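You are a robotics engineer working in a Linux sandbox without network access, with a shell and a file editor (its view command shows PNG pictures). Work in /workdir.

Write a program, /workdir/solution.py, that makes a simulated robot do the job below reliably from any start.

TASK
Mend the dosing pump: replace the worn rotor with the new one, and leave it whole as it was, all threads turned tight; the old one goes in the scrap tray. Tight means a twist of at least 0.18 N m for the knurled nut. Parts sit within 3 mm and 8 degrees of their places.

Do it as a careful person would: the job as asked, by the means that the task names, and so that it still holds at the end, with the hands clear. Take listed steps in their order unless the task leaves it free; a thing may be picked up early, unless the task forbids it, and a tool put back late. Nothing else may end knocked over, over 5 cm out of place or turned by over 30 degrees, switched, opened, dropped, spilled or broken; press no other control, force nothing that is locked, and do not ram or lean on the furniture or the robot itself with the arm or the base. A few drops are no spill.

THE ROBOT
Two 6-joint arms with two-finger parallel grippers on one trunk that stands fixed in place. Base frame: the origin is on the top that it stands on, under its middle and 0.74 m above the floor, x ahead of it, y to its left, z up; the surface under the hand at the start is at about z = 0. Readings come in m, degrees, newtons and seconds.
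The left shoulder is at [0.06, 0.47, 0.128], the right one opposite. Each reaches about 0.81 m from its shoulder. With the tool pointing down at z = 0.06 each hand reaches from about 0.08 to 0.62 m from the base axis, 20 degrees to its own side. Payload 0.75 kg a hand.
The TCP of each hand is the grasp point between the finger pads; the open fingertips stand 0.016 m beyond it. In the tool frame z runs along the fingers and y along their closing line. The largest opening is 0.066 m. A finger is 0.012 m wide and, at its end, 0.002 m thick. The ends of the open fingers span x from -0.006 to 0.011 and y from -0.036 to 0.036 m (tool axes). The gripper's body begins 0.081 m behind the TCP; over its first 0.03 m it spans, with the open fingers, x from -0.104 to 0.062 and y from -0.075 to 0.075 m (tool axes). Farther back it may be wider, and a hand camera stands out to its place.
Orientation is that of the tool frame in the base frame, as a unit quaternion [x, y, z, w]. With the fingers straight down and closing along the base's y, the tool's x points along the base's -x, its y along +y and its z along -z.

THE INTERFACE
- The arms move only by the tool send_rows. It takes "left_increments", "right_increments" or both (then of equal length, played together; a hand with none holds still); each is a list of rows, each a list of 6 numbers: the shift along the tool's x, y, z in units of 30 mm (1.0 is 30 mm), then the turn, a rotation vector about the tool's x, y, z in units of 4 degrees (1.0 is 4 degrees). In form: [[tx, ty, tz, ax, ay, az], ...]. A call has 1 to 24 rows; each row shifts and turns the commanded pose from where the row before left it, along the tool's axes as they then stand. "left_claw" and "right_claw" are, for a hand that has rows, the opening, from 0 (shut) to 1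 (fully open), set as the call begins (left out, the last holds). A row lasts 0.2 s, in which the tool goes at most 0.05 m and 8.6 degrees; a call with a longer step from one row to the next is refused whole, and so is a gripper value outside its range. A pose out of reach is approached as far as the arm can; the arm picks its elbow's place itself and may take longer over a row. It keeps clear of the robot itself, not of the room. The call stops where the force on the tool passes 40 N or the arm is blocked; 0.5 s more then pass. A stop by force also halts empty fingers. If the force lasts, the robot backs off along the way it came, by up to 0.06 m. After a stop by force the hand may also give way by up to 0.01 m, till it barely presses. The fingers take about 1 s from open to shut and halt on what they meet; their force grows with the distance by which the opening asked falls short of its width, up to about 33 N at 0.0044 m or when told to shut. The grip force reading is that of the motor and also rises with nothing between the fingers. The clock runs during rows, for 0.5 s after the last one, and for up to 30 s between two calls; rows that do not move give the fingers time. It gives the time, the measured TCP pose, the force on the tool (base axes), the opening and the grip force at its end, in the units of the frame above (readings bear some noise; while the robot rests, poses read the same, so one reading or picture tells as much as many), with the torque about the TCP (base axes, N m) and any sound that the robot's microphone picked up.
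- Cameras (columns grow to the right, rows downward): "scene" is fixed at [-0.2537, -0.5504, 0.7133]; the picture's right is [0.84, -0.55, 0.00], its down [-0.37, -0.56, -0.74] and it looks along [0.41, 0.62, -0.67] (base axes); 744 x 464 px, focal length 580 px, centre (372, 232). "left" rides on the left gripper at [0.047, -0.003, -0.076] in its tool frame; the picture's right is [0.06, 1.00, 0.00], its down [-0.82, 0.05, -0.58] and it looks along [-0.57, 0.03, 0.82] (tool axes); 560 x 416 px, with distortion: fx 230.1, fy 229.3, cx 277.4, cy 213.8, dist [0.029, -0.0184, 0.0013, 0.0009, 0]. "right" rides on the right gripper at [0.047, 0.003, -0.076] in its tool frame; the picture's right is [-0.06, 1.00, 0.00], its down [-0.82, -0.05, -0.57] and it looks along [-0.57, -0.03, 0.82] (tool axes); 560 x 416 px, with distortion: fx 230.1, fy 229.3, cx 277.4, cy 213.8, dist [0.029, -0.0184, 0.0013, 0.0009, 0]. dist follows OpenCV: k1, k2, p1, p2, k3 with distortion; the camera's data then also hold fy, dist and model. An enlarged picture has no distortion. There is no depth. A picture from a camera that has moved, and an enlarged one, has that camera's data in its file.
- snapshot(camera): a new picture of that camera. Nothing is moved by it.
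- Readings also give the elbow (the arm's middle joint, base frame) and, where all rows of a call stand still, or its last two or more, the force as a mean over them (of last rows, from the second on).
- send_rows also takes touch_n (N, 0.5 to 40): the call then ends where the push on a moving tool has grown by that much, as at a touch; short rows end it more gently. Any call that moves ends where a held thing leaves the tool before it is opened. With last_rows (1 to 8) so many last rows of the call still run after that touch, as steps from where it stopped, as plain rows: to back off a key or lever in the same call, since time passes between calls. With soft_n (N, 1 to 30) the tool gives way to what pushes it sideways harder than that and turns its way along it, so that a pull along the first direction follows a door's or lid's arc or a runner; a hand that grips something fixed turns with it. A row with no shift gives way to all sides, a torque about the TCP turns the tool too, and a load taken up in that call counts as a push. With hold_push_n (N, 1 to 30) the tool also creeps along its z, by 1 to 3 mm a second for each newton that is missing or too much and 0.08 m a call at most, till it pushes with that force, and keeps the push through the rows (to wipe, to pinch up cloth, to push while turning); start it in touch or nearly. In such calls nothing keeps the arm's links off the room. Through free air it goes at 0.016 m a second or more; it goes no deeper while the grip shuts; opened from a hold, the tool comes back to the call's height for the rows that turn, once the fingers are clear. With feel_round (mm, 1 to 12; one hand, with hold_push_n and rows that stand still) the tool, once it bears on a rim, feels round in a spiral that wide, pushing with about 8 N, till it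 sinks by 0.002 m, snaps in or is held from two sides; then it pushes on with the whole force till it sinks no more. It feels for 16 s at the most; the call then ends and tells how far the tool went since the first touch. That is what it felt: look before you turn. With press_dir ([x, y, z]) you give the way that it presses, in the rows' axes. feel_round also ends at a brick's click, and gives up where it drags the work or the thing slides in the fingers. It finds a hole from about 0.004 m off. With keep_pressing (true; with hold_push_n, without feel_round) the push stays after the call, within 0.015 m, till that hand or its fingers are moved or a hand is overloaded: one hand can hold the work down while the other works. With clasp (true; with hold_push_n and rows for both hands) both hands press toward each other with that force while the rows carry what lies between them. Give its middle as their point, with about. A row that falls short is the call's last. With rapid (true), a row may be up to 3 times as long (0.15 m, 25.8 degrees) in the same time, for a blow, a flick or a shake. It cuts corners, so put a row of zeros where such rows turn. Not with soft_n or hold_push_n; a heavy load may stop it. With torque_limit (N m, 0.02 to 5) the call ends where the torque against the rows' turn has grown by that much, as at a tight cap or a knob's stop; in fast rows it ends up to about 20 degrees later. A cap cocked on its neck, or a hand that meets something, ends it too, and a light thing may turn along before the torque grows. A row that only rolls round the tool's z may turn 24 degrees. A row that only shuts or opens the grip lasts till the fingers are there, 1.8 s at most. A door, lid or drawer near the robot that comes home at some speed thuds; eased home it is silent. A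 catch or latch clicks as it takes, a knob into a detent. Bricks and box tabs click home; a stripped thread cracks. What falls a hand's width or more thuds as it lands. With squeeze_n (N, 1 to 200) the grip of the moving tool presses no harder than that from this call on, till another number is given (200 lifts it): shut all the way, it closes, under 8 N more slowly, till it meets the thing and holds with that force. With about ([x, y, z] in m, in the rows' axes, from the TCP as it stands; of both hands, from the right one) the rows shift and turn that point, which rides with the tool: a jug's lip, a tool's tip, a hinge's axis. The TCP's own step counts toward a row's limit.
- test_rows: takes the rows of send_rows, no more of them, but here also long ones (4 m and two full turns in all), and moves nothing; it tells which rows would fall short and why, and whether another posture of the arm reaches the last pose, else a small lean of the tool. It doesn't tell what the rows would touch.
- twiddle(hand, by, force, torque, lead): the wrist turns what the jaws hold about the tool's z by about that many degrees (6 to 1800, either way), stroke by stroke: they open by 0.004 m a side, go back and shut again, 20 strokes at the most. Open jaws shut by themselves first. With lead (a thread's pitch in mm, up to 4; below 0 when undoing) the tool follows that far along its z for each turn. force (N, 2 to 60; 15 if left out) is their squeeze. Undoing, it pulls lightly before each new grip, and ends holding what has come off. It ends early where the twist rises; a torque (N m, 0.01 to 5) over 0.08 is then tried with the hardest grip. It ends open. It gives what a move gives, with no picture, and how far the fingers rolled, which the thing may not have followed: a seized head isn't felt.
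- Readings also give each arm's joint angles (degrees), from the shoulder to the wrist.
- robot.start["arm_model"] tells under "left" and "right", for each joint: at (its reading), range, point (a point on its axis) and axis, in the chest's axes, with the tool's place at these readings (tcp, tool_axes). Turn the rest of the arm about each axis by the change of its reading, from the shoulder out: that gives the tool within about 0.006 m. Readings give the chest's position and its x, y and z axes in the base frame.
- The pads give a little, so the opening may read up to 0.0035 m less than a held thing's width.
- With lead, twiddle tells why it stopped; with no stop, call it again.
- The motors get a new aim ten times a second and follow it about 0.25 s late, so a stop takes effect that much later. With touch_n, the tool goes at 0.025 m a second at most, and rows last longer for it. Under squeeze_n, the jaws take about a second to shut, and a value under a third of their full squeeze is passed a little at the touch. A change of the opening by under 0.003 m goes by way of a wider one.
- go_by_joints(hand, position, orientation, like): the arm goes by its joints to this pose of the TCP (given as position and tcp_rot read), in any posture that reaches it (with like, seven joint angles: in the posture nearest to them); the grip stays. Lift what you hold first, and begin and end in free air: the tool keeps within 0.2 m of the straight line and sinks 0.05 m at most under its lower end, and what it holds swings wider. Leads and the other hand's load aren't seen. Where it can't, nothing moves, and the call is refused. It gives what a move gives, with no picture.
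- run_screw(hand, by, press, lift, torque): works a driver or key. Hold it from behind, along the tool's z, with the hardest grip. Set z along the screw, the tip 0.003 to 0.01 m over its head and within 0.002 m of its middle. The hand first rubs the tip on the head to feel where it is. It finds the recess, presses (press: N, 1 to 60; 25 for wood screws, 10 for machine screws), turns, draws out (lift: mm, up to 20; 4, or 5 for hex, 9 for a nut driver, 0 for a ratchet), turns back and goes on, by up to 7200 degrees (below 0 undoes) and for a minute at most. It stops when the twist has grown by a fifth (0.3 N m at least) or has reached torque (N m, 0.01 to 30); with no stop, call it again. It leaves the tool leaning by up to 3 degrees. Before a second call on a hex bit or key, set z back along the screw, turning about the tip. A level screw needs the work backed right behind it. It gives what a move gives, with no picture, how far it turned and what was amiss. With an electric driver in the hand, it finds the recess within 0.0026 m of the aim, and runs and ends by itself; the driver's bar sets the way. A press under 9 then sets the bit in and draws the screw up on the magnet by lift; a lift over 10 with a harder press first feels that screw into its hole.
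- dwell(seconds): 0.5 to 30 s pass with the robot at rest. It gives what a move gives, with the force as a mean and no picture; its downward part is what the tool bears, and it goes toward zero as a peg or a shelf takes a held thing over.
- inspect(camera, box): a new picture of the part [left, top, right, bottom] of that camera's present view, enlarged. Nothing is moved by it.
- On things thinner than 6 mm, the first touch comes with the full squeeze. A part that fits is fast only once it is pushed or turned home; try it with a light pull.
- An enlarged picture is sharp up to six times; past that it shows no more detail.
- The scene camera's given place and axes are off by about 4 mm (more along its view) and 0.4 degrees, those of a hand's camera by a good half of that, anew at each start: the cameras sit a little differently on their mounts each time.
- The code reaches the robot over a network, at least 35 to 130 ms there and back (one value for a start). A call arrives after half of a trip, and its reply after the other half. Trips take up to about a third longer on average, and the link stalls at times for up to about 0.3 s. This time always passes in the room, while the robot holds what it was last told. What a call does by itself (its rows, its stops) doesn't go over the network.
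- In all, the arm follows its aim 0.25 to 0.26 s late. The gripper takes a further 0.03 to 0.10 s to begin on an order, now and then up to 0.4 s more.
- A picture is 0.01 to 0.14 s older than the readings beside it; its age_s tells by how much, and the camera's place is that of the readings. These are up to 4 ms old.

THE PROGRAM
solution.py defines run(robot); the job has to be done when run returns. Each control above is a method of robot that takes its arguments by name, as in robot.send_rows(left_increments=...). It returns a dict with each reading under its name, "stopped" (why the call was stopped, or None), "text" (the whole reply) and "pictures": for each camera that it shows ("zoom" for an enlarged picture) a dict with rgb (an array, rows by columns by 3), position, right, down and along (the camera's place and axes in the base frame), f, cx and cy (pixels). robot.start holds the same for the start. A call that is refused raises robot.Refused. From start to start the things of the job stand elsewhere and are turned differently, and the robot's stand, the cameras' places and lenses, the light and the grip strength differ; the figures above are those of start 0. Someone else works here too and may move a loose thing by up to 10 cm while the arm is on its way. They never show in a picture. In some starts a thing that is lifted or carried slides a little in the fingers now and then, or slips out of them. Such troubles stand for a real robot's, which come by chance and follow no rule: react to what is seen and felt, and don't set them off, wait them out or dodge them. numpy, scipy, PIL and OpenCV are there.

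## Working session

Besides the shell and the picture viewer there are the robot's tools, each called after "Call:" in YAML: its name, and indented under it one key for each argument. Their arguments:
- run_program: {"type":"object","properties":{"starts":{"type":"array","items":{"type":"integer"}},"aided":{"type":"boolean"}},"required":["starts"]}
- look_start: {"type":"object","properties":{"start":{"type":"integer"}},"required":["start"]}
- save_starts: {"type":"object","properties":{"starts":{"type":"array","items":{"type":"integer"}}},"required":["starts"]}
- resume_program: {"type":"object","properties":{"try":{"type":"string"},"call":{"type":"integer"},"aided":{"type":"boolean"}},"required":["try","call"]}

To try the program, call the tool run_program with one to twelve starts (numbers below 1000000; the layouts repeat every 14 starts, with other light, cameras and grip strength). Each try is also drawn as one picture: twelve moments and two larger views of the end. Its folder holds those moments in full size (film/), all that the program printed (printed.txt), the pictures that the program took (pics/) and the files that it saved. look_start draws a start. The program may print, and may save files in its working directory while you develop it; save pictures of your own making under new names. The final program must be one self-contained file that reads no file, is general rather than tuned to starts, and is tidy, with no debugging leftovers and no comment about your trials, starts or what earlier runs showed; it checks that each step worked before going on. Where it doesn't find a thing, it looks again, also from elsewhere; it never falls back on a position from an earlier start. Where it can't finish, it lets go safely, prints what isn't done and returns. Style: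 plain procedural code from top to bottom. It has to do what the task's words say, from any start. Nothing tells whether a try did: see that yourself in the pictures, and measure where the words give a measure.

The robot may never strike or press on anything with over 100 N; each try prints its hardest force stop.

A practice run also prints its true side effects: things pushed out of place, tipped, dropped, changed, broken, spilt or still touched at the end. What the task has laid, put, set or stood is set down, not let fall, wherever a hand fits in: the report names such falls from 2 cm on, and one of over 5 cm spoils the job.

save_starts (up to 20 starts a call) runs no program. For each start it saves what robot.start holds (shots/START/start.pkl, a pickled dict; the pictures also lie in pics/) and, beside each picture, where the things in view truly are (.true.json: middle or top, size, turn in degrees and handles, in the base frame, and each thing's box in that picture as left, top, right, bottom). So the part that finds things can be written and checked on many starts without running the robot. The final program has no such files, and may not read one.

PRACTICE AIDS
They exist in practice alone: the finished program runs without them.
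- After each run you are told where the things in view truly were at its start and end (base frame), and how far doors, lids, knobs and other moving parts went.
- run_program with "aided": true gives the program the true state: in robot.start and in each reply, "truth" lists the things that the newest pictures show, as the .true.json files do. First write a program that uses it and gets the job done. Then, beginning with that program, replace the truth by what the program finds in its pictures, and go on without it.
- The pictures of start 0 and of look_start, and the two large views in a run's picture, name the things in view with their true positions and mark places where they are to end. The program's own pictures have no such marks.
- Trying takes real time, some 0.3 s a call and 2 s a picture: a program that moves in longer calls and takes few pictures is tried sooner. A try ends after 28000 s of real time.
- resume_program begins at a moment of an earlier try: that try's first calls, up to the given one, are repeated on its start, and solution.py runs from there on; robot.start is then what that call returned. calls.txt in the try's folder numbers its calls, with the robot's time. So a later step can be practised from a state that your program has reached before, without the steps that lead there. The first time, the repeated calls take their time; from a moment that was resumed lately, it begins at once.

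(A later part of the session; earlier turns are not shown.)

```bash
cd /workdir; ls; ls dev; wc -l dev/p*.py dev/dbg.py dev/mock.py
```

```text
__pycache__
dev
m.png
m1.png
m2.png
mont.py
pics
runs
shots
solution.py
start0
an1.py
an10.py
an11.py
an12.py
an2.py
an3.py
an4.py
an5.py
an6.py
an7.py
an8.py
an9.py
ba1.pkl
ba2.pkl
build.sh
dbg.py
e1.py
e2.py
e3.py
e4.py
geo.py
kv.py
lg.sh
lib.py
lib0.py
map.py
mock.py
o1.txt
o2.txt
o3.txt
o4.txt
o5.txt
old
old2
p1_geom.py
p2_vision.py
p3_arm.py
p4_find.py
p5_handle.py
p6_job.py
sub.py
t1.py
t10.py
t11.py
t12.py
t13.py
t14.py
t15.py
t16.py
t2.py
t3.py
t4.py
t5.py
t6.py
t7.py
t8.py
t9.py
tt.py
vis.py
x1.py
x10.py
x11.py
x12.py
x2.py
x3.py
x4.py
x5.py
x6.py
x7.py
x8.py
x9.py
  301 dev/p1_geom.py
  191 dev/p2_vision.py
  253 dev/p3_arm.py
  258 dev/p4_find.py
  350 dev/p5_handle.py
  115 dev/p6_job.py
  116 dev/dbg.py
   63 dev/mock.py
 1647 total
```

```bash
cd /workdir/dev; cat p1_*.py p2_*.py
```

```text
"""Mend the dosing pump: nuts off, cover off, swap the rotor, cover on, nuts tight.

Lengths are in mm. A pose is a 4 x 4 matrix in the base frame. Things are found by fitting
the edges of simple solid models to pictures. The pump, which stands level on the bench, also
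serves to measure how far each hand truly lies from its readings.
"""
from types import SimpleNamespace as Record

import cv2
import numpy as np
from numpy.linalg import inv, norm
from scipy.spatial import ConvexHull
from scipy.spatial.transform import Rotation


class Trouble(Exception):
    """A step that could not be done."""


# ---------------------------------------------------------------- poses

def twist(v):
    """Pose from a shift and a rotation vector."""
    pose = np.eye(4)
    pose[:3, :3] = cv2.Rodrigues(np.array(v[3:], float))[0]
    pose[:3, 3] = v[:3]
    return pose


def untwist(pose):
    return np.r_[pose[:3, 3], Rotation.from_matrix(pose[:3, :3]).as_rotvec()]


def at(x=0, y=0, z=0, yaw=0):
    return twist([x, y, z, 0, 0, np.radians(yaw)])


def tipped(about_x=0, about_y=0):
    return twist([0, 0, 0, np.radians(about_x), np.radians(about_y), 0])


def from_axes(position, axes):
    return twist(np.r_[position, Rotation.from_matrix(np.transpose(axes)).as_rotvec()])


def apply(pose, points):
    return points @ pose[:3, :3].T + pose[:3, 3]


def yaw_of(pose):
    return np.degrees(np.arctan2(-pose[0, 1], pose[1, 1]))


def tilt_of(pose):
    return np.degrees(np.arccos(np.clip(pose[2, 2], -1, 1)))


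def levelled(pose, z=None):
    return at(*pose[:2, 3], pose[2, 3] if z is None else z, yaw_of(pose))


def gap(a, b):
    """Level distance between two poses."""
    return norm(a[:2, 3] - b[:2, 3])


DOWN = tipped(about_y=180)


# ---------------------------------------------------------------- models

def lathe(profile, x=0, y=0, sides=32):
    """Corners of a round solid with this (radius, height) profile."""
    a = np.arange(sides) * 2 * np.pi / sides
    return np.vstack([np.c_[x + r * np.cos(a), y + r * np.sin(a), np.full(sides, z)] for r, z in profile])


def prism(plan, heights):
    return np.vstack([np.c_[plan, np.full(len(plan), z)] for z in heights])


def block(half_x, half_y, heights, corner=0):
    """Corners of a box, with its upright edges rounded by `corner`."""
    angles = np.radians(np.add.outer([0, 90, 180, 270], [1, 30, 60, 89] if corner else [45]).ravel())
    way = np.c_[np.cos(angles), np.sin(angles)]
    return prism(np.sign(way) * [half_x - corner, half_y - corner] + corner * way, heights)


def filled(low, high, step):
    """Points that fill a box."""
    sides = [np.linspace(a, b, int((b - a) / step + 1.5)) for a, b in zip(low, high)]
    return np.stack(np.meshgrid(*sides), -1).reshape(-1, 3)


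def grid(reach, step):
    return filled([-reach, -reach, 0], [reach, reach, 0], step)


def planes_of(solids):
    return [np.unique(ConvexHull(points).equations.round(4), axis=0) for points in solids]


def placed(solids, pose):
    return [planes @ inv(pose) for planes in solids]


def room(solids, points):
    """How far each point at least stays from the solids; below 0 inside one."""
    return np.min([(points @ planes[:, :3].T + planes[:, 3]).max(1) for planes in solids], axis=0)


def model(solids=(), glass=(), loops=(), hiders=()):
    """Edge model of convex parts. Glass hides nothing, hiders show no edge, loops are bare edges."""
    ends, normals = [], []
    for points in [*solids, *glass]:
        hull = ConvexHull(points)
        face, k = np.nonzero(hull.neighbors > np.arange(len(hull.neighbors))[:, None])
        pair = hull.equations[np.c_[face, hull.neighbors[face, k]], :3]
        bent = (pair[:, 0] * pair[:, 1]).sum(1) < 0.9995
        ends.append(points[np.c_[hull.simplices[face, (k + 1) % 3], hull.simplices[face, (k + 2) % 3]]][bent])
        normals.append(pair[bent])
    for points in loops:
        ends.append(np.stack([points, np.roll(points, -1, 0)], 1)[:len(points) if len(points) > 2 else 1])
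        normals.append(np.zeros_like(ends[-1]))
    return Record(ends=np.vstack(ends), normals=np.vstack(normals), opaque=planes_of([*solids, *hiders]),
                  bulk=planes_of([*solids, *glass, *hiders]), corners=np.vstack([*solids, *glass, *loops, *hiders]))


def pump_model():
    body = [block(52.15 + r, 42.15 + r, [z], r) for r, z in ((3.75, 4), (3.75, 62), (3.25, 63.9), (1.9, 65.3), (0.2, 65.8))]
    solids = [np.vstack(body), lathe([(36.85, 66), (36.85, 84)], sides=48)]
    loops = [block(85, 60, [4]), lathe([(31, 84)], sides=48)]
    for side in (-1, 1):
        solids.append(lathe([(8.9, 66), (8.9, 84)], x=side * 46))
        solids.append(lathe([(3, 84), (3, 99), (1.8, 100)], x=side * 46, sides=20))
        for profile in ([(5.75, 20), (5.75, 45.9)], [(4, 45.9), (4, 53.5), (3.2, 59)]):
            solids.append(apply(at(side * 20, 0, 75.5) @ tipped(about_x=90), lathe(profile, sides=24)))
        loops += [lathe([(3.2, 5.5)], side * 73.2, y, 16) for y in (-47, 47)]
    return model(solids, loops=loops, hiders=[block(84.5, 59.5, [0, 3.5])])


def rotor_model():
    corner = np.array([[19.6, 4], [18.9, 5.75], [17.3, 6.5], [8.1, 8]])
    plate = np.vstack([corner * signs for signs in ([1, 1], [-1, 1], [-1, -1], [1, -1])])
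    handle = np.vstack([block(10.55, 5.7, [15.8, 30.7]), block(9.95, 5.1, [31.3])])
    rollers = [lathe([(5.8, 2), (5.8, 13.8)], x, sides=24) for x in (-16, 16)]
    return model([block(8.1, 8.1, [0, 15.85]), prism(plate, [0, 2]), prism(plate, [13.8, 15.8]), handle, *rollers])


def nut_model():
    rims = [lathe([(r, z)], sides=24) for r, z in ((13, 20), (13, 30), (11.55, 31.5))]
    for rim in rims:
        rim[1::2, :2] *= 1 - 1 / rim[0, 0]
    return model([lathe([(6.9, 0), (6.9, 16)])], loops=[*rims, lathe([(4.3, 0)], sides=16)],
                 hiders=[lathe([(6.8, 16.1), (11.9, 20.1), (11.9, 30), (10.45, 31.4)], sides=24)])


def cover_model():
    return model(glass=[block(57, 38, [0, 4]), lathe([(19.85, 4.5), (19.85, 19.5)])],
                 loops=[lathe([(3.55, 2.4)], x, sides=16) for x in (-46, 46)])


def tray_model(half, height):
    wall = block(3, half - 3, [0, height]) + [half - 3.5, 0, 0]
    return model(loops=[block(half, half, [z], 10) for z in (0.5, height)],
                 hiders=[apply(at(yaw=yaw), wall) for yaw in (0, 90, 180, 270)])


def leaflet_model():
    return model([np.array([[x, y, z] for x in (-210, 210) for y, z in ((-96.5, 0), (96.5, 0), (52, 265))])])


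def finger_corners(opening, back, margin=0):
    """Both fingers in the tool frame, from their tips to `back` mm behind the tips."""
    tip = np.array([[-1, 0, 15.5], [8.8, 0, 15.5], [8.8, 1.5, 15.5], [-1, 1.5, 15.5]])
    flare = np.array([[-0.344, 0.089, -1], [0.21, 0.089, -1], [0.21, 0.403, -1], [-0.344, 0.403, -1]])
    tip = tip + margin * np.array([[-1, -1, 1], [1, -1, 1], [1, 1, 1], [-1, 1, 1]])
    corners = np.vstack([tip, tip + back * flare]) + [0, opening / 2, 0]
    return [corners, corners * [1, -1, 1]]


def own_solids(opening):
    """What of its own gripper a hand's camera sees: the fingers and their carriers."""
    carrier = block(26, 28, [-78, -42]) + [0, opening / 2 + 42, 0]
    return planes_of([*finger_corners(opening, 75, 1), carrier, carrier * [1, -1, 1]])


GRIPPER_BODY = [filled([-28, -75, -115], [28, 75, -72], 15), filled([-108, -28, -160], [62, 28, -78], 18),
                filled([-35, -35, -240], [35, 35, -160], 24)]
TRUNK = planes_of([lathe([(51, 0), (51, 62), (36, 105)], sides=12),
                   apply(at(30) @ tipped(about_y=-18), lathe([(17, 60), (20, 800)], sides=8))])
TRUNK_FOOT = model([lathe([(50, 0), (50, 42)], sides=48)], hiders=[lathe([(45, 42), (48, 58), (30, 95)], sides=12)])
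ARM_FOOT = lathe([(110, 0), (110, 15), (60, 110)], sides=12)

STUD_X, STUD_TOP, SHAFT_TOP = 46, 100, 80
ROTOR_SEAT, COVER_SEAT, NUT_SEAT, NUT_FREE, PITCH = 66, 84, 88, 94, 1
TRAY_FLOOR = 4


# ---------------------------------------------------------------- the things of the job

def like(*colour):
    """A tint that answers to this colour, however bright."""
    hue = np.diff(np.log(colour))
    return lambda logs: 2.5 * np.exp(-4 * ((np.diff(logs) - hue) ** 2).sum(-1) / (hue ** 2).sum())


def dark(logs):
    return -1.7 * logs.mean(-1)


def bright(logs):
    return 2.5 * logs.mean(-1)


def bluish(logs):
    return 6 * (logs[..., 2] - logs[..., 0])


def box_probes(half_x, half_y, z, inset, outset, pose=at()):
    """Pairs of points just inside and just outside a level rectangle."""
    shares = (-0.8, -0.3, 0.3, 0.8)
    return [apply(pose, np.array([point for side in (-1, 1) for share in shares for point in (
        (side * (half_x + by), share * half_y, z), (share * half_x, side * (half_y + by), z))])) for by in (-inset, outset)]


def knob_probes(z, *places):
    return [np.vstack([lathe([(radius, z)], x, sides=10) for x in places]) for radius in (9, 21)]


def upright_grip(height, yaw, opening, width, rank=0):
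    """A way to hold a standing part from above: the opening to come with, and the width when held."""
    return Record(pose=at(z=height, yaw=yaw) @ DOWN, open=opening, width=width, rank=rank, lean=0)


def leaning_grips(height, leans, opening, width):
    """Ways to hold a part with the fingertips across its x axis, leaning about that axis."""
    return [Record(pose=at(z=height, yaw=90) @ tipped(about_y=side * lean) @ DOWN @ at(x=-3.5, z=-12),
                   open=opening, width=width, rank=3, lean=lean) for lean in leans for side in (-1, 1)]


def thing(name, shape, tint, probes, step, symmetry, turns, enough=0.45, grips=(), seat=None, on=None):
    """A thing of the job. Its pose is given on the pump or hand that it is `on`, else in the base frame.

    It is sought every `step` mm and over `symmetry` degrees for a place where its tint is stronger at
    the inner probes than at the outer ones. There, its edges are fitted from each of `turns` on.
    """
    return Record(name=name, shape=shape, tint=tint, probes=probes, step=step, symmetry=symmetry, turns=sorted(turns, key=abs),
                  enough=enough, grips=grips, seat=seat, on=on, pose=None if on is None else seat, lost=False,
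                  round=symmetry < 90, topples=any(grip.lean for grip in grips))


def list_things(cell):
    near = (-6, -3, 0, 3, 6)
    cell.pump = thing('pump', pump_model(), dark, knob_probes(NUT_SEAT + 26, -STUD_X, STUD_X), 4, 180,
                      np.add.outer([0, 180], near).ravel(), 0.36)
    face = at(0, -22.25, 132.5) @ tipped(about_x=60.7)
    cell.leaflet = thing('leaflet', leaflet_model(), bright, box_probes(210, 152, 0, 12, 14, face), 12, 360, near, 0.6)
    cell.scrap = thing('scrap tray', tray_model(74.5, 29), like(210, 72, 68), box_probes(75, 75, 15, 14, 18), 8, 90, near)
    cell.spares = thing('spares tray', tray_model(99.5, 13), like(235, 195, 62), box_probes(100, 100, 7, 12, 14), 8, 90, near)
    rotor = dict(shape=rotor_model(), probes=box_probes(16, 6, 18, 4, 14), step=4, symmetry=180, turns=(-14, -7, 0, 7, 14),
                 enough=0.4, seat=at(z=ROTOR_SEAT),
                 grips=[upright_grip(34, 0, 30, 11), upright_grip(37, 90, 38, 20.5, 1),
                        *leaning_grips(25, (55, 90), 38, 20.5), *leaning_grips(8, (125, 140, 180), 58, 43)])
    cell.new = thing('new rotor', tint=like(70, 115, 205), **rotor)
    cell.worn = thing('worn rotor', tint=like(150, 115, 80), on=cell.pump, **rotor)
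    cell.cover = thing('cover', cover_model(), bluish, box_probes(57, 38, 3, 6, 6), 4, 180, near, 0.36,
                       [upright_grip(22, 90, 56, 39), upright_grip(22, 0, 56, 39, 1)], at(z=COVER_SEAT), cell.pump)
    grips = [upright_grip(28, 0, 40, 25), *leaning_grips(26, (35, 55, 90), 42, 25), *leaning_grips(8, (125, 140, 180), 38, 13)]
    cell.nuts = [thing('nut', nut_model(), dark, knob_probes(26, 0), 4, 30, range(-15, 15, 4), 0.42, grips,
                       at(x, 0, NUT_FREE), cell.pump) for x in (STUD_X, -STUD_X)]
    for nut in cell.nuts:
        nut.pose = levelled(nut.seat, NUT_SEAT)
    cell.parts = [cell.new, cell.worn, cell.cover, *cell.nuts]
    cell.things = [cell.pump, cell.leaflet, cell.scrap, cell.spares, *cell.parts]


def resting(part, quarters):
    """The pose of a part on the ground, toppled by so many quarter turns: 0 stands, 1 lies, 2 is upside down."""
    corners = apply(tipped(about_x=90 * quarters), part.shape.corners)
    return at(0, -(corners[:, 1].min() + corners[:, 1].max()) / 2, -corners[:, 2].min()) @ tipped(about_x=90 * quarters)


def toppled(part):
    return round(tilt_of(pose_of(part)) / 90)


def pose_of(thing):
    return thing.pose if thing.on is None else thing.on.pose @ thing.pose


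def set_pose(thing, pose, on):
    thing.on, thing.pose = on, pose if on is None else inv(on.pose) @ pose


def corners_of(thing):
    return apply(pose_of(thing), thing.shape.corners)


def known(cell, but=()):
    return [t for t in cell.things if (t.on or t).pose is not None and all(t is not other for other in but)]


# ---------------------------------------------------------------- seeing

def prepared(shot, pose):
    """A picture with its camera's pose and its edge maps."""
    rgb = shot['rgb'].astype(np.float32)
    fine = np.sqrt(cv2.GaussianBlur(rgb, (0, 0), 0.9) + 4)
    rough = cv2.GaussianBlur(fine, (0, 0), 1.2)
    gx, gy = cv2.Sobel(rough, -1, 1, 0) / 8, cv2.Sobel(rough, -1, 0, 1) / 8
    strength = (gx * gx + gy * gy).sum(2) + 0.09 ** 2
    grain = np.dstack([(gx * gx - gy * gy).sum(2) / strength, 2 * (gx * gy).sum(2) / strength])
    return Record(rgb=rgb, pose=pose, f=shot['f'], centre=np.array([shot['cx'], shot['cy']]) - 0.5,
                  size=np.array(rgb.shape[1::-1]), hiders=[], grain=cv2.GaussianBlur(grain, (0, 0), 1),
                  gx=cv2.Sobel(fine, -1, 1, 0) / 8, gy=cv2.Sobel(fine, -1, 0, 1) / 8)


def pixels(pic, points):
    seen = apply(inv(pic.pose), points)
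    return seen[..., :2] / np.maximum(seen[..., 2:], 1) * pic.f + pic.centre


def on_level(pic, uv, z):
    """Where the rays through these pixels meet the level z."""
    rays = np.c_[(uv - pic.centre) / pic.f, np.ones(len(uv))] @ pic.pose[:3, :3].T
    return pic.pose[:3, 3] + rays * ((z - pic.pose[2, 3]) / np.minimum(rays[:, 2:], -1e-3))


def sample(image, uv, beyond=0):
    return cv2.remap(image, uv.astype(np.float32), None, cv2.INTER_LINEAR, borderValue=beyond)


def hidden(solids, eye, points):
    """Which points have one of the solids between them and the eye."""
    points = points + 0.5 * (eye - points) / norm(eye - points, axis=1, keepdims=True)
    covered = np.zeros(len(points), bool)
    for planes in solids:
        start = points @ planes[:, :3].T + planes[:, 3] + 0.1
        slope = planes[:, :3] @ eye + planes[:, 3] + 0.1 - start
        crossing = -start / np.where(np.abs(slope) < 1e-9, 1e-9, slope)
        enter = np.where(slope < 0, crossing, 0).max(1).clip(0, None)
        covered |= enter < np.where(slope >= 0, crossing, 1).min(1).clip(None, 1)
    return covered


def outline(pic, shape, pose, step=4):
    """Points on a model's edges that should show in the picture, their normals in it, and their share of all."""
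    eye = pic.pose[:3, 3]
    facing = np.einsum('ijk,ik->ij', shape.normals, apply(inv(pose), eye) - shape.ends[:, 0]) >= 0
    sharp = (shape.normals[:, 0] * shape.normals[:, 1]).sum(1) < 0.6
    ends = apply(pose, shape.ends[(facing[:, 0] != facing[:, 1]) | (facing.all(1) & sharp)])
    along = np.diff(pixels(pic, ends), axis=1)[:, 0]
    length = norm(along, axis=1).clip(1e-6, 2000)
    marks = np.arange(step / 2, length.sum(), step)
    k = np.searchsorted(np.cumsum(length), marks)
    points = ends[k, 1] + (ends[k, 0] - ends[k, 1]) * ((np.cumsum(length)[k] - marks) / length[k])[:, None]
    uv = pixels(pic, points)
    bare = ~hidden(placed(shape.opaque, pose), eye, points)
    shown = bare & ((uv > 3) & (uv < pic.size - 4)).all(1)
    shown[shown] = ~hidden(pic.hiders, eye, points[shown])
    along = along[k[shown]]
    return points[shown], along[:, ::-1] * [-1, 1] / norm(along, axis=1, keepdims=True), shown.sum() / max(bare.sum(), 1)


def nearest_edges(pic, uv, normals, reach):
    """Offset along each normal to the likeliest edge, and how clear that edge is (0 to 1)."""
    steps = np.arange(-reach, reach + 0.01, 0.5)
    n = normals[:, None]
    t = n[..., ::-1] * [1, -1]
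    lines = [uv[:, None] + n * steps[:, None] + t * aside for aside in (-1.5, 0, 1.5)]
    gx, gy = (sum(sample(g, line) for line in lines) / 3 for g in (pic.gx, pic.gy))
    edge = (norm(gx * n[..., :1] + gy * n[..., 1:], axis=2) - 1.5 * norm(gx * t[..., :1] + gy * t[..., 1:], axis=2))
    before, here, after = edge[:, :-2], edge[:, 1:-1], edge[:, 2:]
    peak = np.where((here >= before) & (here > after), here.clip(0), 0)
    best = (peak / (peak + 0.3) * np.exp(-1.4 * (steps[1:-1] / reach) ** 2)).argmax(1)
    k = np.arange(len(uv)), best
    between = (before[k] - after[k]) / np.minimum(before[k] - 2 * here[k] + after[k], -1e-6)
    return steps[best + 1] + 0.25 * between.clip(-1, 1), peak[k] ** 2 / (peak[k] ** 2 + 0.01)


def spread(shift, lift, tilt, yaw, pose=at()):
    """Covariance of a pose in its own axes, from mm and degrees along and about level and upright axes."""
    axes = np.kron(np.eye(2), pose[:3, :3])
    return axes.T @ np.diag(np.r_[shift, shift, lift, np.radians([tilt, tilt, yaw])] ** 2) @ axes


def fit(pic, shape, guess, doubt, start=None):
    """Refine a pose till the model's edges lie on the picture's. The score is the share of them that do."""
    pose, prior = guess if start is None else start, inv(doubt)
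    for reach in (8, 6, 4, 3, 2, 2):
        points, normals, share = outline(pic, shape, pose)
        if len(points) < 25:
            return Record(pose=guess, guess=guess, doubt=doubt, score=0, share=0)
        offset, clear = nearest_edges(pic, pixels(pic, points), normals, reach)
        seen = apply(inv(pic.pose), points)
        pull = np.c_[normals, -(normals * seen[:, :2]).sum(1) / seen[:, 2]] * (pic.f / seen[:, 2:])
        pull = pull @ (inv(pic.pose) @ pose)[:3, :3]
        slope = np.c_[pull, np.cross(apply(inv(pose), points), pull)]
        step, away = np.zeros(6), untwist(inv(guess) @ pose)
        for _ in range(6):
            weight = clear / (1 + ((offset - slope @ step) / (0.25 * reach)) ** 2) ** 2 / 4
            certainty = slope.T @ (slope * weight[:, None]) + prior
            step = np.linalg.solve(certainty, slope.T @ (weight * offset) - prior @ away)
        pose = pose @ twist(step)
    return Record(pose=pose, guess=guess, doubt=inv(certainty), share=share,
                  score=np.mean(clear * (np.abs(offset - slope @ step) < 1)))


def slide(pic, shape, guesses, shifts, keep):
    """Shift each guess (in base axes) to where its edges agree best with the picture, and give the best ones."""
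    tries = []
    for guess in guesses:
        points, normals, _ = outline(pic, shape, guess, 7)
        if len(points) >= 12:
            wanted = np.c_[normals[:, 0] ** 2 - normals[:, 1] ** 2, 2 * normals[:, 0] * normals[:, 1]]
            scores = np.einsum('ijk,jk->i', sample(pic.grain, pixels(pic, points + shifts[:, None])), wanted) / len(points)
            tries.append((scores.max(), at(*shifts[scores.argmax()]) @ guess))
    return [pose for _, pose in sorted(tries, key=lambda t: -t[0])[:keep]]


def varied(pic, shape, pose, change):
    """A changed pose whose middle stays on the same line of sight."""
    changed = pose @ twist(change)
    was, now = (apply(p, shape.corners.mean(0)) - pic.pose[:3, 3] for p in (pose, changed))
    return at(*was * (norm(now) / norm(was)) - now) @ changed


def merit(found):
    return found.score * min(found.share / 0.3, 1)


def search(pic, shape, guesses, reach, doubt, keep=3):
    """Best fit from several guesses, each of which may be off by `reach` mm on the level and as `doubt` tells."""
    space = surroundings(shape, guesses[0], reach)
    pic = Record(**{**vars(pic), 'hiders': [planes for planes in pic.hiders if hidden([planes], pic.pose[:3, 3], space).any()]})
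    step = 2.5 * norm(guesses[0][:3, 3] - pic.pose[:3, 3]) / pic.f
    starts = [guesses[0]] + slide(pic, shape, guesses, grid(reach, max(step, reach / 35)), keep)
    best = max((fit(pic, shape, pose, doubt) for pose in starts), key=merit)
    for changes in np.random.default_rng(0).multivariate_normal(np.zeros(6), doubt, (2, 20), check_valid='ignore'):
        if 0.15 < best.score < 0.78:
            starts = slide(pic, shape, [varied(pic, shape, best.pose, c) for c in changes], grid(5 * step, 0.7 * step), 2)
            best = max([best] + [fit(pic, shape, best.guess, doubt, pose) for pose in starts], key=merit)
    return best


def surroundings(shape, pose, reach):
    """Points that fill the space in and round a model."""
    low, high = shape.corners.min(0) - [reach, reach, 0], shape.corners.max(0) + [reach, reach, 0]
    return apply(pose, filled(low, high, max(high - low) / 14))


def tint_map(pic, thing):
    """How strongly each pixel has the thing's tint; no number where the thing would be hidden."""
    tint = cv2.GaussianBlur(thing.tint(np.log(pic.rgb + 8)).astype(np.float32), (0, 0), 1)
    uv = np.dstack(np.meshgrid(*[np.arange(1.5, n, 4) for n in pic.size]))
    behind = hidden(pic.hiders, pic.pose[:3, 3], on_level(pic, uv.reshape(-1, 2), thing.probes[0][:, 2].mean() + 2))
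    tint[cv2.resize(behind.reshape(uv.shape[:2]).astype(np.uint8), tint.shape[::-1]) > 0] = np.nan
    return tint


def contrast(pic, tint, thing, spots, yaw):
    """For the thing at each spot, by how much the tint at each inner probe passes that at the outer one."""
    inside, outside = (sample(tint, pixels(pic, apply(at(yaw=yaw), p) + spots[:, None]), np.nan) for p in thing.probes)
    return np.tanh(inside - outside)


def has_tint(pic, tint, thing, pose):
    """Whether the tint is stronger within the outline of the thing at this pose than round it."""
    hull = cv2.convexHull(pixels(pic, apply(pose, thing.shape.corners)).clip(-9999, 9999).astype(np.int32))
    within = cv2.fillConvexPoly(np.zeros(tint.shape, np.uint8), hull, 1)
    width = 2 * int(np.sqrt(within.sum()) / 6) + 5
    inner, outer = (tint[(mask > 0) & np.isfinite(tint)] for mask in (within, cv2.dilate(within, np.ones((width, width))) - within))
    return min(len(inner), len(outer)) > 9 and np.percentile(inner, 70) - np.median(outer) > 0.25


def likely_places(pic, tint, thing, middle, reach):
    """Up to four places round `middle` where the picture shows the thing's tint in the thing's form."""
    spots, scored = middle + grid(reach, max(thing.step, reach / 88)), []
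    for yaw in np.arange(0, thing.symmetry, np.degrees(thing.step / norm(thing.probes[0][:, :2], axis=1).max())):
        score = np.nan_to_num(contrast(pic, tint, thing, spots, yaw)).mean(1)
        scored += [(score[k], at(*spots[k], yaw)) for k in np.argsort(-score)[:60]]
    scored.sort(key=lambda t: -t[0])
    places = []
    for score, pose in scored:
        if len(places) < 4 and score > max(0.25, 0.7 * scored[0][0]) and all(gap(pose, p) > 5 * thing.step for p in places):
            places.append(pose)
    return places


def camera_pose(shot):
    return from_axes(np.array(shot['position']) * 1000, [shot['right'], shot['down'], shot['along']])
```

```bash
cd /workdir/dev; cat p3_*.py
```

```text
# ---------------------------------------------------------------- the arms

JOINTS = [0, 1, 3, 4, 5, 6]
DEAD_BAND = np.radians([0.18, 0.85, 0.3, 0.12, 0.22, 0.18])
FULL_OPENING, FULL_SQUEEZE, LIGHT_SQUEEZE = 66, 200, 14
WRIST_RANGE = 145


def new_hand(cell, name):
    """A hand's state. Its error is six joint offsets and a shift; its pose is where the tool truly is."""
    start = cell.robot.start
    arm, chest = start['arm_model'][name], np.array(start['chest position'])
    axes = np.array(arm['axis'])[JOINTS]
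    hand = Record(cell=cell, name=name, zero=np.radians(arm['at'])[JOINTS], limits=np.radians(arm['range'])[JOINTS],
                  points=(np.array(arm['point'])[JOINTS] + chest) * 1000, axes=axes / norm(axes, axis=1, keepdims=True),
                  tool=from_axes((arm['tcp'] + chest) * 1000, arm['tool_axes']),
                  error=np.zeros(9), doubt=np.diag(np.r_[np.radians([3] * 6), 8, 8, 8] ** 2),
                  measured_at=None, part=None, grip=None)
    note(hand, start)
    hand.aim = hand.q
    hand.foot = at(*hand.points[0, :2])
    hand.parking = choose_parking(hand)
    hand.lens = prepared(start['pictures'][name], None)
    hand.mount = inv(hand.pose) @ camera_pose(start['pictures'][name])
    return hand


def forward(hand, q):
    """Tool pose, Jacobian and the joints' places at these joint angles."""
    pose, axes, points = np.eye(4), [], []
    for axis, point, angle in zip(hand.axes, hand.points, q - hand.zero):
        axes.append(pose[:3, :3] @ axis)
        points.append(apply(pose, point))
        link = twist(np.r_[point, axis * angle])
        link[:3, 3] -= link[:3, :3] @ point
        pose = pose @ link
    pose = pose @ hand.tool
    return pose, np.vstack([np.cross(axes, pose[:3, 3] - np.array(points)).T, np.transpose(axes)]), points


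def solve(hand, pose, q):
    """Joint angles near q for this pose, or None."""
    scale = np.r_[[1 / 300] * 3, 1, 1, 1]
    for _ in range(25):
        here, slope, _ = forward(hand, q)
        miss = np.r_[pose[:3, 3] - here[:3, 3], untwist(pose @ inv(here))[3:]] * scale
        if norm(miss) < 1e-5:
            return q
        step = np.linalg.lstsq(slope * scale[:, None], miss, rcond=1e-4)[0]
        q = q + step * min(1, 0.4 / np.abs(step).max())
    return None


def note(hand, reply):
    """Take over the readings of a reply."""
    pose = twist(np.r_[np.array(reply[hand.name + '_position']) * 1000,
                       Rotation.from_quat(reply[hand.name + '_tcp_rot']).as_rotvec()])
    q = np.radians(reply[hand.name + '_joint angles'])[JOINTS]
    finer = solve(hand, pose, q)
    hand.q = q if finer is None else finer
    hand.pose = tool_pose(hand, hand.q)
    hand.opening = reply[hand.name + '_opening'] * 1000
    hand.twist = reply[hand.name + '_moment'][2]


def tool_pose(hand, q):
    """Where the tool truly is at these readings."""
    return at(*hand.error[6:]) @ forward(hand, q + hand.error[:6])[0]


def bearing(hand, pose):
    """The direction from an arm's foot to a pose; at this yaw, the wrist is in the middle of its range."""
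    return np.degrees(np.arctan2(*(pose[:2, 3] - hand.foot[:2, 3])[::-1]))


def posture(hand, pose, near=None):
    """The readings at which the tool truly has this pose, or None if it is out of reach."""
    if near is None:
        way = bearing(hand, pose)
        turns = np.array([way - bearing(hand, hand.tool), (yaw_of(pose) - way + 180) % 360 - 180]) * np.sign(hand.axes[[0, 5], 2])
        near = np.radians([np.degrees(hand.zero[0]) + turns[0], 15, 85, 0, 80, turns[1]])
    q = solve(hand, at(*-hand.error[6:]) @ pose, near + hand.error[:6])
    if q is None:
        return None
    q = (q - hand.error[:6] + np.pi) % (2 * np.pi) - np.pi
    spare = np.radians([3, 3, 12, 3, 3, 3])
    return q if (q > hand.limits[:, 0] + spare).all() and (q < hand.limits[:, 1] - spare).all() else None


def send(hand, rows, **options):
    """Play rows and tell whether they were stopped. Raises Trouble if the held part has left the fingers."""
    reply = hand.cell.robot.send_rows(**{hand.name + '_increments': np.array(rows, float).tolist()}, **options)
    note(hand, reply)
    if reply['stopped']:
        hand.aim = hand.q
    if hand.part is not None and hand.opening < 0.5 * hand.grip.width:
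        part = let_go(hand)
        part.lost = True
        raise Trouble(f'the {part.name} has left the fingers')
    return bool(reply['stopped'])


def let_go(hand, on=None):
    part, hand.part = hand.part, None
    set_pose(part, pose_of(part), on)
    return part


def rows_between(hand, aims):
    poses = [forward(hand, q)[0] for q in aims]
    return [untwist(inv(a) @ b) / np.r_[[30] * 3, [np.radians(4)] * 3] for a, b in zip(poses, poses[1:])]


def drive(hand, path, **options):
    """Play a list of joint readings, and tell whether it was stopped.

    Friction holds each joint anywhere within a dead band round its aim. So each aim leads by that
    band, on the side that the joint moves to.
    """
    for first in range(0, len(path), 24):
        was, slack = hand.q, np.clip(hand.aim - hand.q, -DEAD_BAND, DEAD_BAND)
        aims = [was + slack]
        for q in path[first:first + 24]:
            slack = np.where(np.abs(q - was) > np.radians(0.04), DEAD_BAND * np.sign(q - was), slack)
            aims.append(q + slack)
            was = q
        if send(hand, rows_between(hand, aims), **options):
            return True
        hand.aim = hand.q + np.clip(aims[-1] - hand.q, -DEAD_BAND, DEAD_BAND)
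    return False


def line(hand, start, goal, step):
    """Joint readings along a straight line from the readings `start` to the goal, or None."""
    end = posture(hand, goal)
    if end is None:
        return None
    poses = [tool_pose(hand, q) for q in np.linspace(start, end, 9)]
    origin, turn = poses[0][:3, 3], 8 * max(norm(untwist(inv(a) @ b)[3:]) for a, b in zip(poses, poses[1:]))
    count = int(max(norm(goal[:3, 3] - origin) / step, np.degrees(turn) / 5.5, np.degrees(np.abs(end - start).max()) / 7)) + 1
    path = []
    for share in np.arange(1, count + 1) / count:
        near = start + share * (end - start)
        pose = tool_pose(hand, near)
        pose[:3, 3] = origin + share * (goal[:3, 3] - origin)
        q = posture(hand, pose, near)
        path.append(near if q is None else q)
    return path


def move(hand, goal, step=22, **options):
    """Go straight to the goal in rows of `step` mm, and tell whether the hand was stopped."""
    path = line(hand, hand.q, goal, step)
    if path is None:
        raise Trouble(f'a pose is out of the reach of the {hand.name} hand')
    return drive(hand, path, **options)


def settle(hand, goal, within=0.8, tries=4):
    """Nudge the tool till it stands at the goal."""
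    for _ in range(tries):
        miss = untwist(inv(goal) @ hand.pose)
        if norm(miss[:2]) < within and abs(miss[2]) < 1 + within and np.degrees(norm(miss[3:])) < 0.4 + within:
            return
        move(hand, goal, step=8)


def set_claw(hand, width, squeeze=FULL_SQUEEZE, then=()):
    """Set the fingers, with the aim back where the hand stands lest the joints creep on; then play more rows."""
    rows = rows_between(hand, [hand.aim, hand.q]) + [[0] * 6] * (2 if width and len(then) else 4) + list(then)
    hand.aim = hand.q
    return send(hand, rows, squeeze_n=squeeze, **{hand.name + '_claw': float(min(width / FULL_OPENING, 1))})


def wrist_angle(hand):
    """The wrist's roll in degrees, clockwise as seen from above."""
    return -np.degrees(hand.q[5]) * np.sign(hand.axes[5, 2])


def roll(hand, degrees, width=None, squeeze=FULL_SQUEEZE):
    """Turn the wrist alone, after setting the fingers if a width is given. Gives how far it turned."""
    before, count = wrist_angle(hand), int(abs(degrees) / 22) + 1
    rows = [[0, 0, 0, 0, 0, degrees / count / 4]] * count
    send(hand, rows) if width is None else set_claw(hand, width, squeeze, rows)
    hand.aim = np.r_[hand.aim[:5], hand.q[5]]
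    return wrist_angle(hand) - before


def arm_solids(hand):
    """Rough solids round an arm as it stands."""
    ball = lathe([(30, -40), (50, 0), (30, 40)], sides=8)
    joints = forward(hand, hand.q + hand.error[:6])[2]
    links = [np.vstack([joints[a] + ball, joints[b] + ball]) for a, b in ((1, 2), (2, 4))]
    return planes_of(links + [apply(hand.pose, part) for part in GRIPPER_BODY + finger_corners(hand.opening, 75, 5)])


def fixed_solids(cell):
    return TRUNK + planes_of([apply(hand.foot, ARM_FOOT) for hand in cell.hands])


# ---------------------------------------------------------------- getting about

def obstacles(cell, but=()):
    return fixed_solids(cell) + [s for t in known(cell, but) for s in placed(t.shape.bulk, pose_of(t))]


def clearance(solids, tool, opening, margin, load=None):
    """The room to spare round a gripper at this pose, if its fingers and load are to keep `margin`."""
    slim = [side for back in range(0, 70, 6) for side in finger_corners(opening, back)]
    if load is not None:
        slim.append(apply(load.pose, surroundings(load.shape, at(), 0)))
    body = apply(tool, np.vstack(GRIPPER_BODY))
    return min(room(solids, apply(tool, np.vstack(slim))).min() - margin, room(solids, body).min() - 12, body[:, 2].min() - 12)


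def raised(pose, z):
    return at(z=max(z - pose[2, 3], 0)) @ pose


def choose_parking(hand):
    """A resting pose at which the arm hides little of the bench from the scene camera."""
    bench, eye = filled([-100, -350, 0], [350, 350, 0], 40), hand.cell.scene.pose[:3, 3]
    costs = []
    for reach, outward in ((220, 0), (260, 25), (300, 50)):
        pose = hand.foot @ at(yaw=outward * np.sign(hand.foot[1, 3])) @ at(reach, 0, 300) @ DOWN
        arm = Record(**{**vars(hand), 'q': posture(hand, pose), 'pose': pose})
        costs.append((hidden(arm_solids(arm), eye, bench).mean() + outward / 1000, pose))
    return min(costs, key=lambda cost: cost[0])[1]


def travel(hand, goal):
    """Go up, across and down to the goal, by the lowest way that is clear. The other hand makes way first."""
    for other in hand.cell.hands:
        if other is not hand and gap(other.pose, other.parking) > 80 and gap(goal, hand.parking) > 80:
            travel(other, other.parking)
    solids, routes = obstacles(hand.cell, [hand.part]), []
    for z in (60, 85, 110, 135, 150, 165, 200, 250, 300):
        up = raised(hand.pose, z)
        start = posture(hand, up, hand.q) if z > hand.pose[2, 3] else hand.q
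        path = None if start is None else line(hand, start, raised(goal, z), 20)
        if path is not None:
            spare = min(clearance(solids, tool_pose(hand, q), hand.opening, 12, hand.part) for q in path)
            routes.append((round(spare), -z))
            if spare > 0:
                break
    if not routes:
        raise Trouble(f'a pose is out of the reach of the {hand.name} hand')
    z = -max(routes)[1]
    for pose, step in ((raised(hand.pose, z), 12), (raised(goal, z), 22), (goal, 12)):
        if norm(untwist(inv(pose) @ hand.pose) * [1, 1, 1, 57, 57, 57]) > 4 and move(hand, pose, step):
            raise Trouble(f'the {hand.name} hand was stopped on its way')
```

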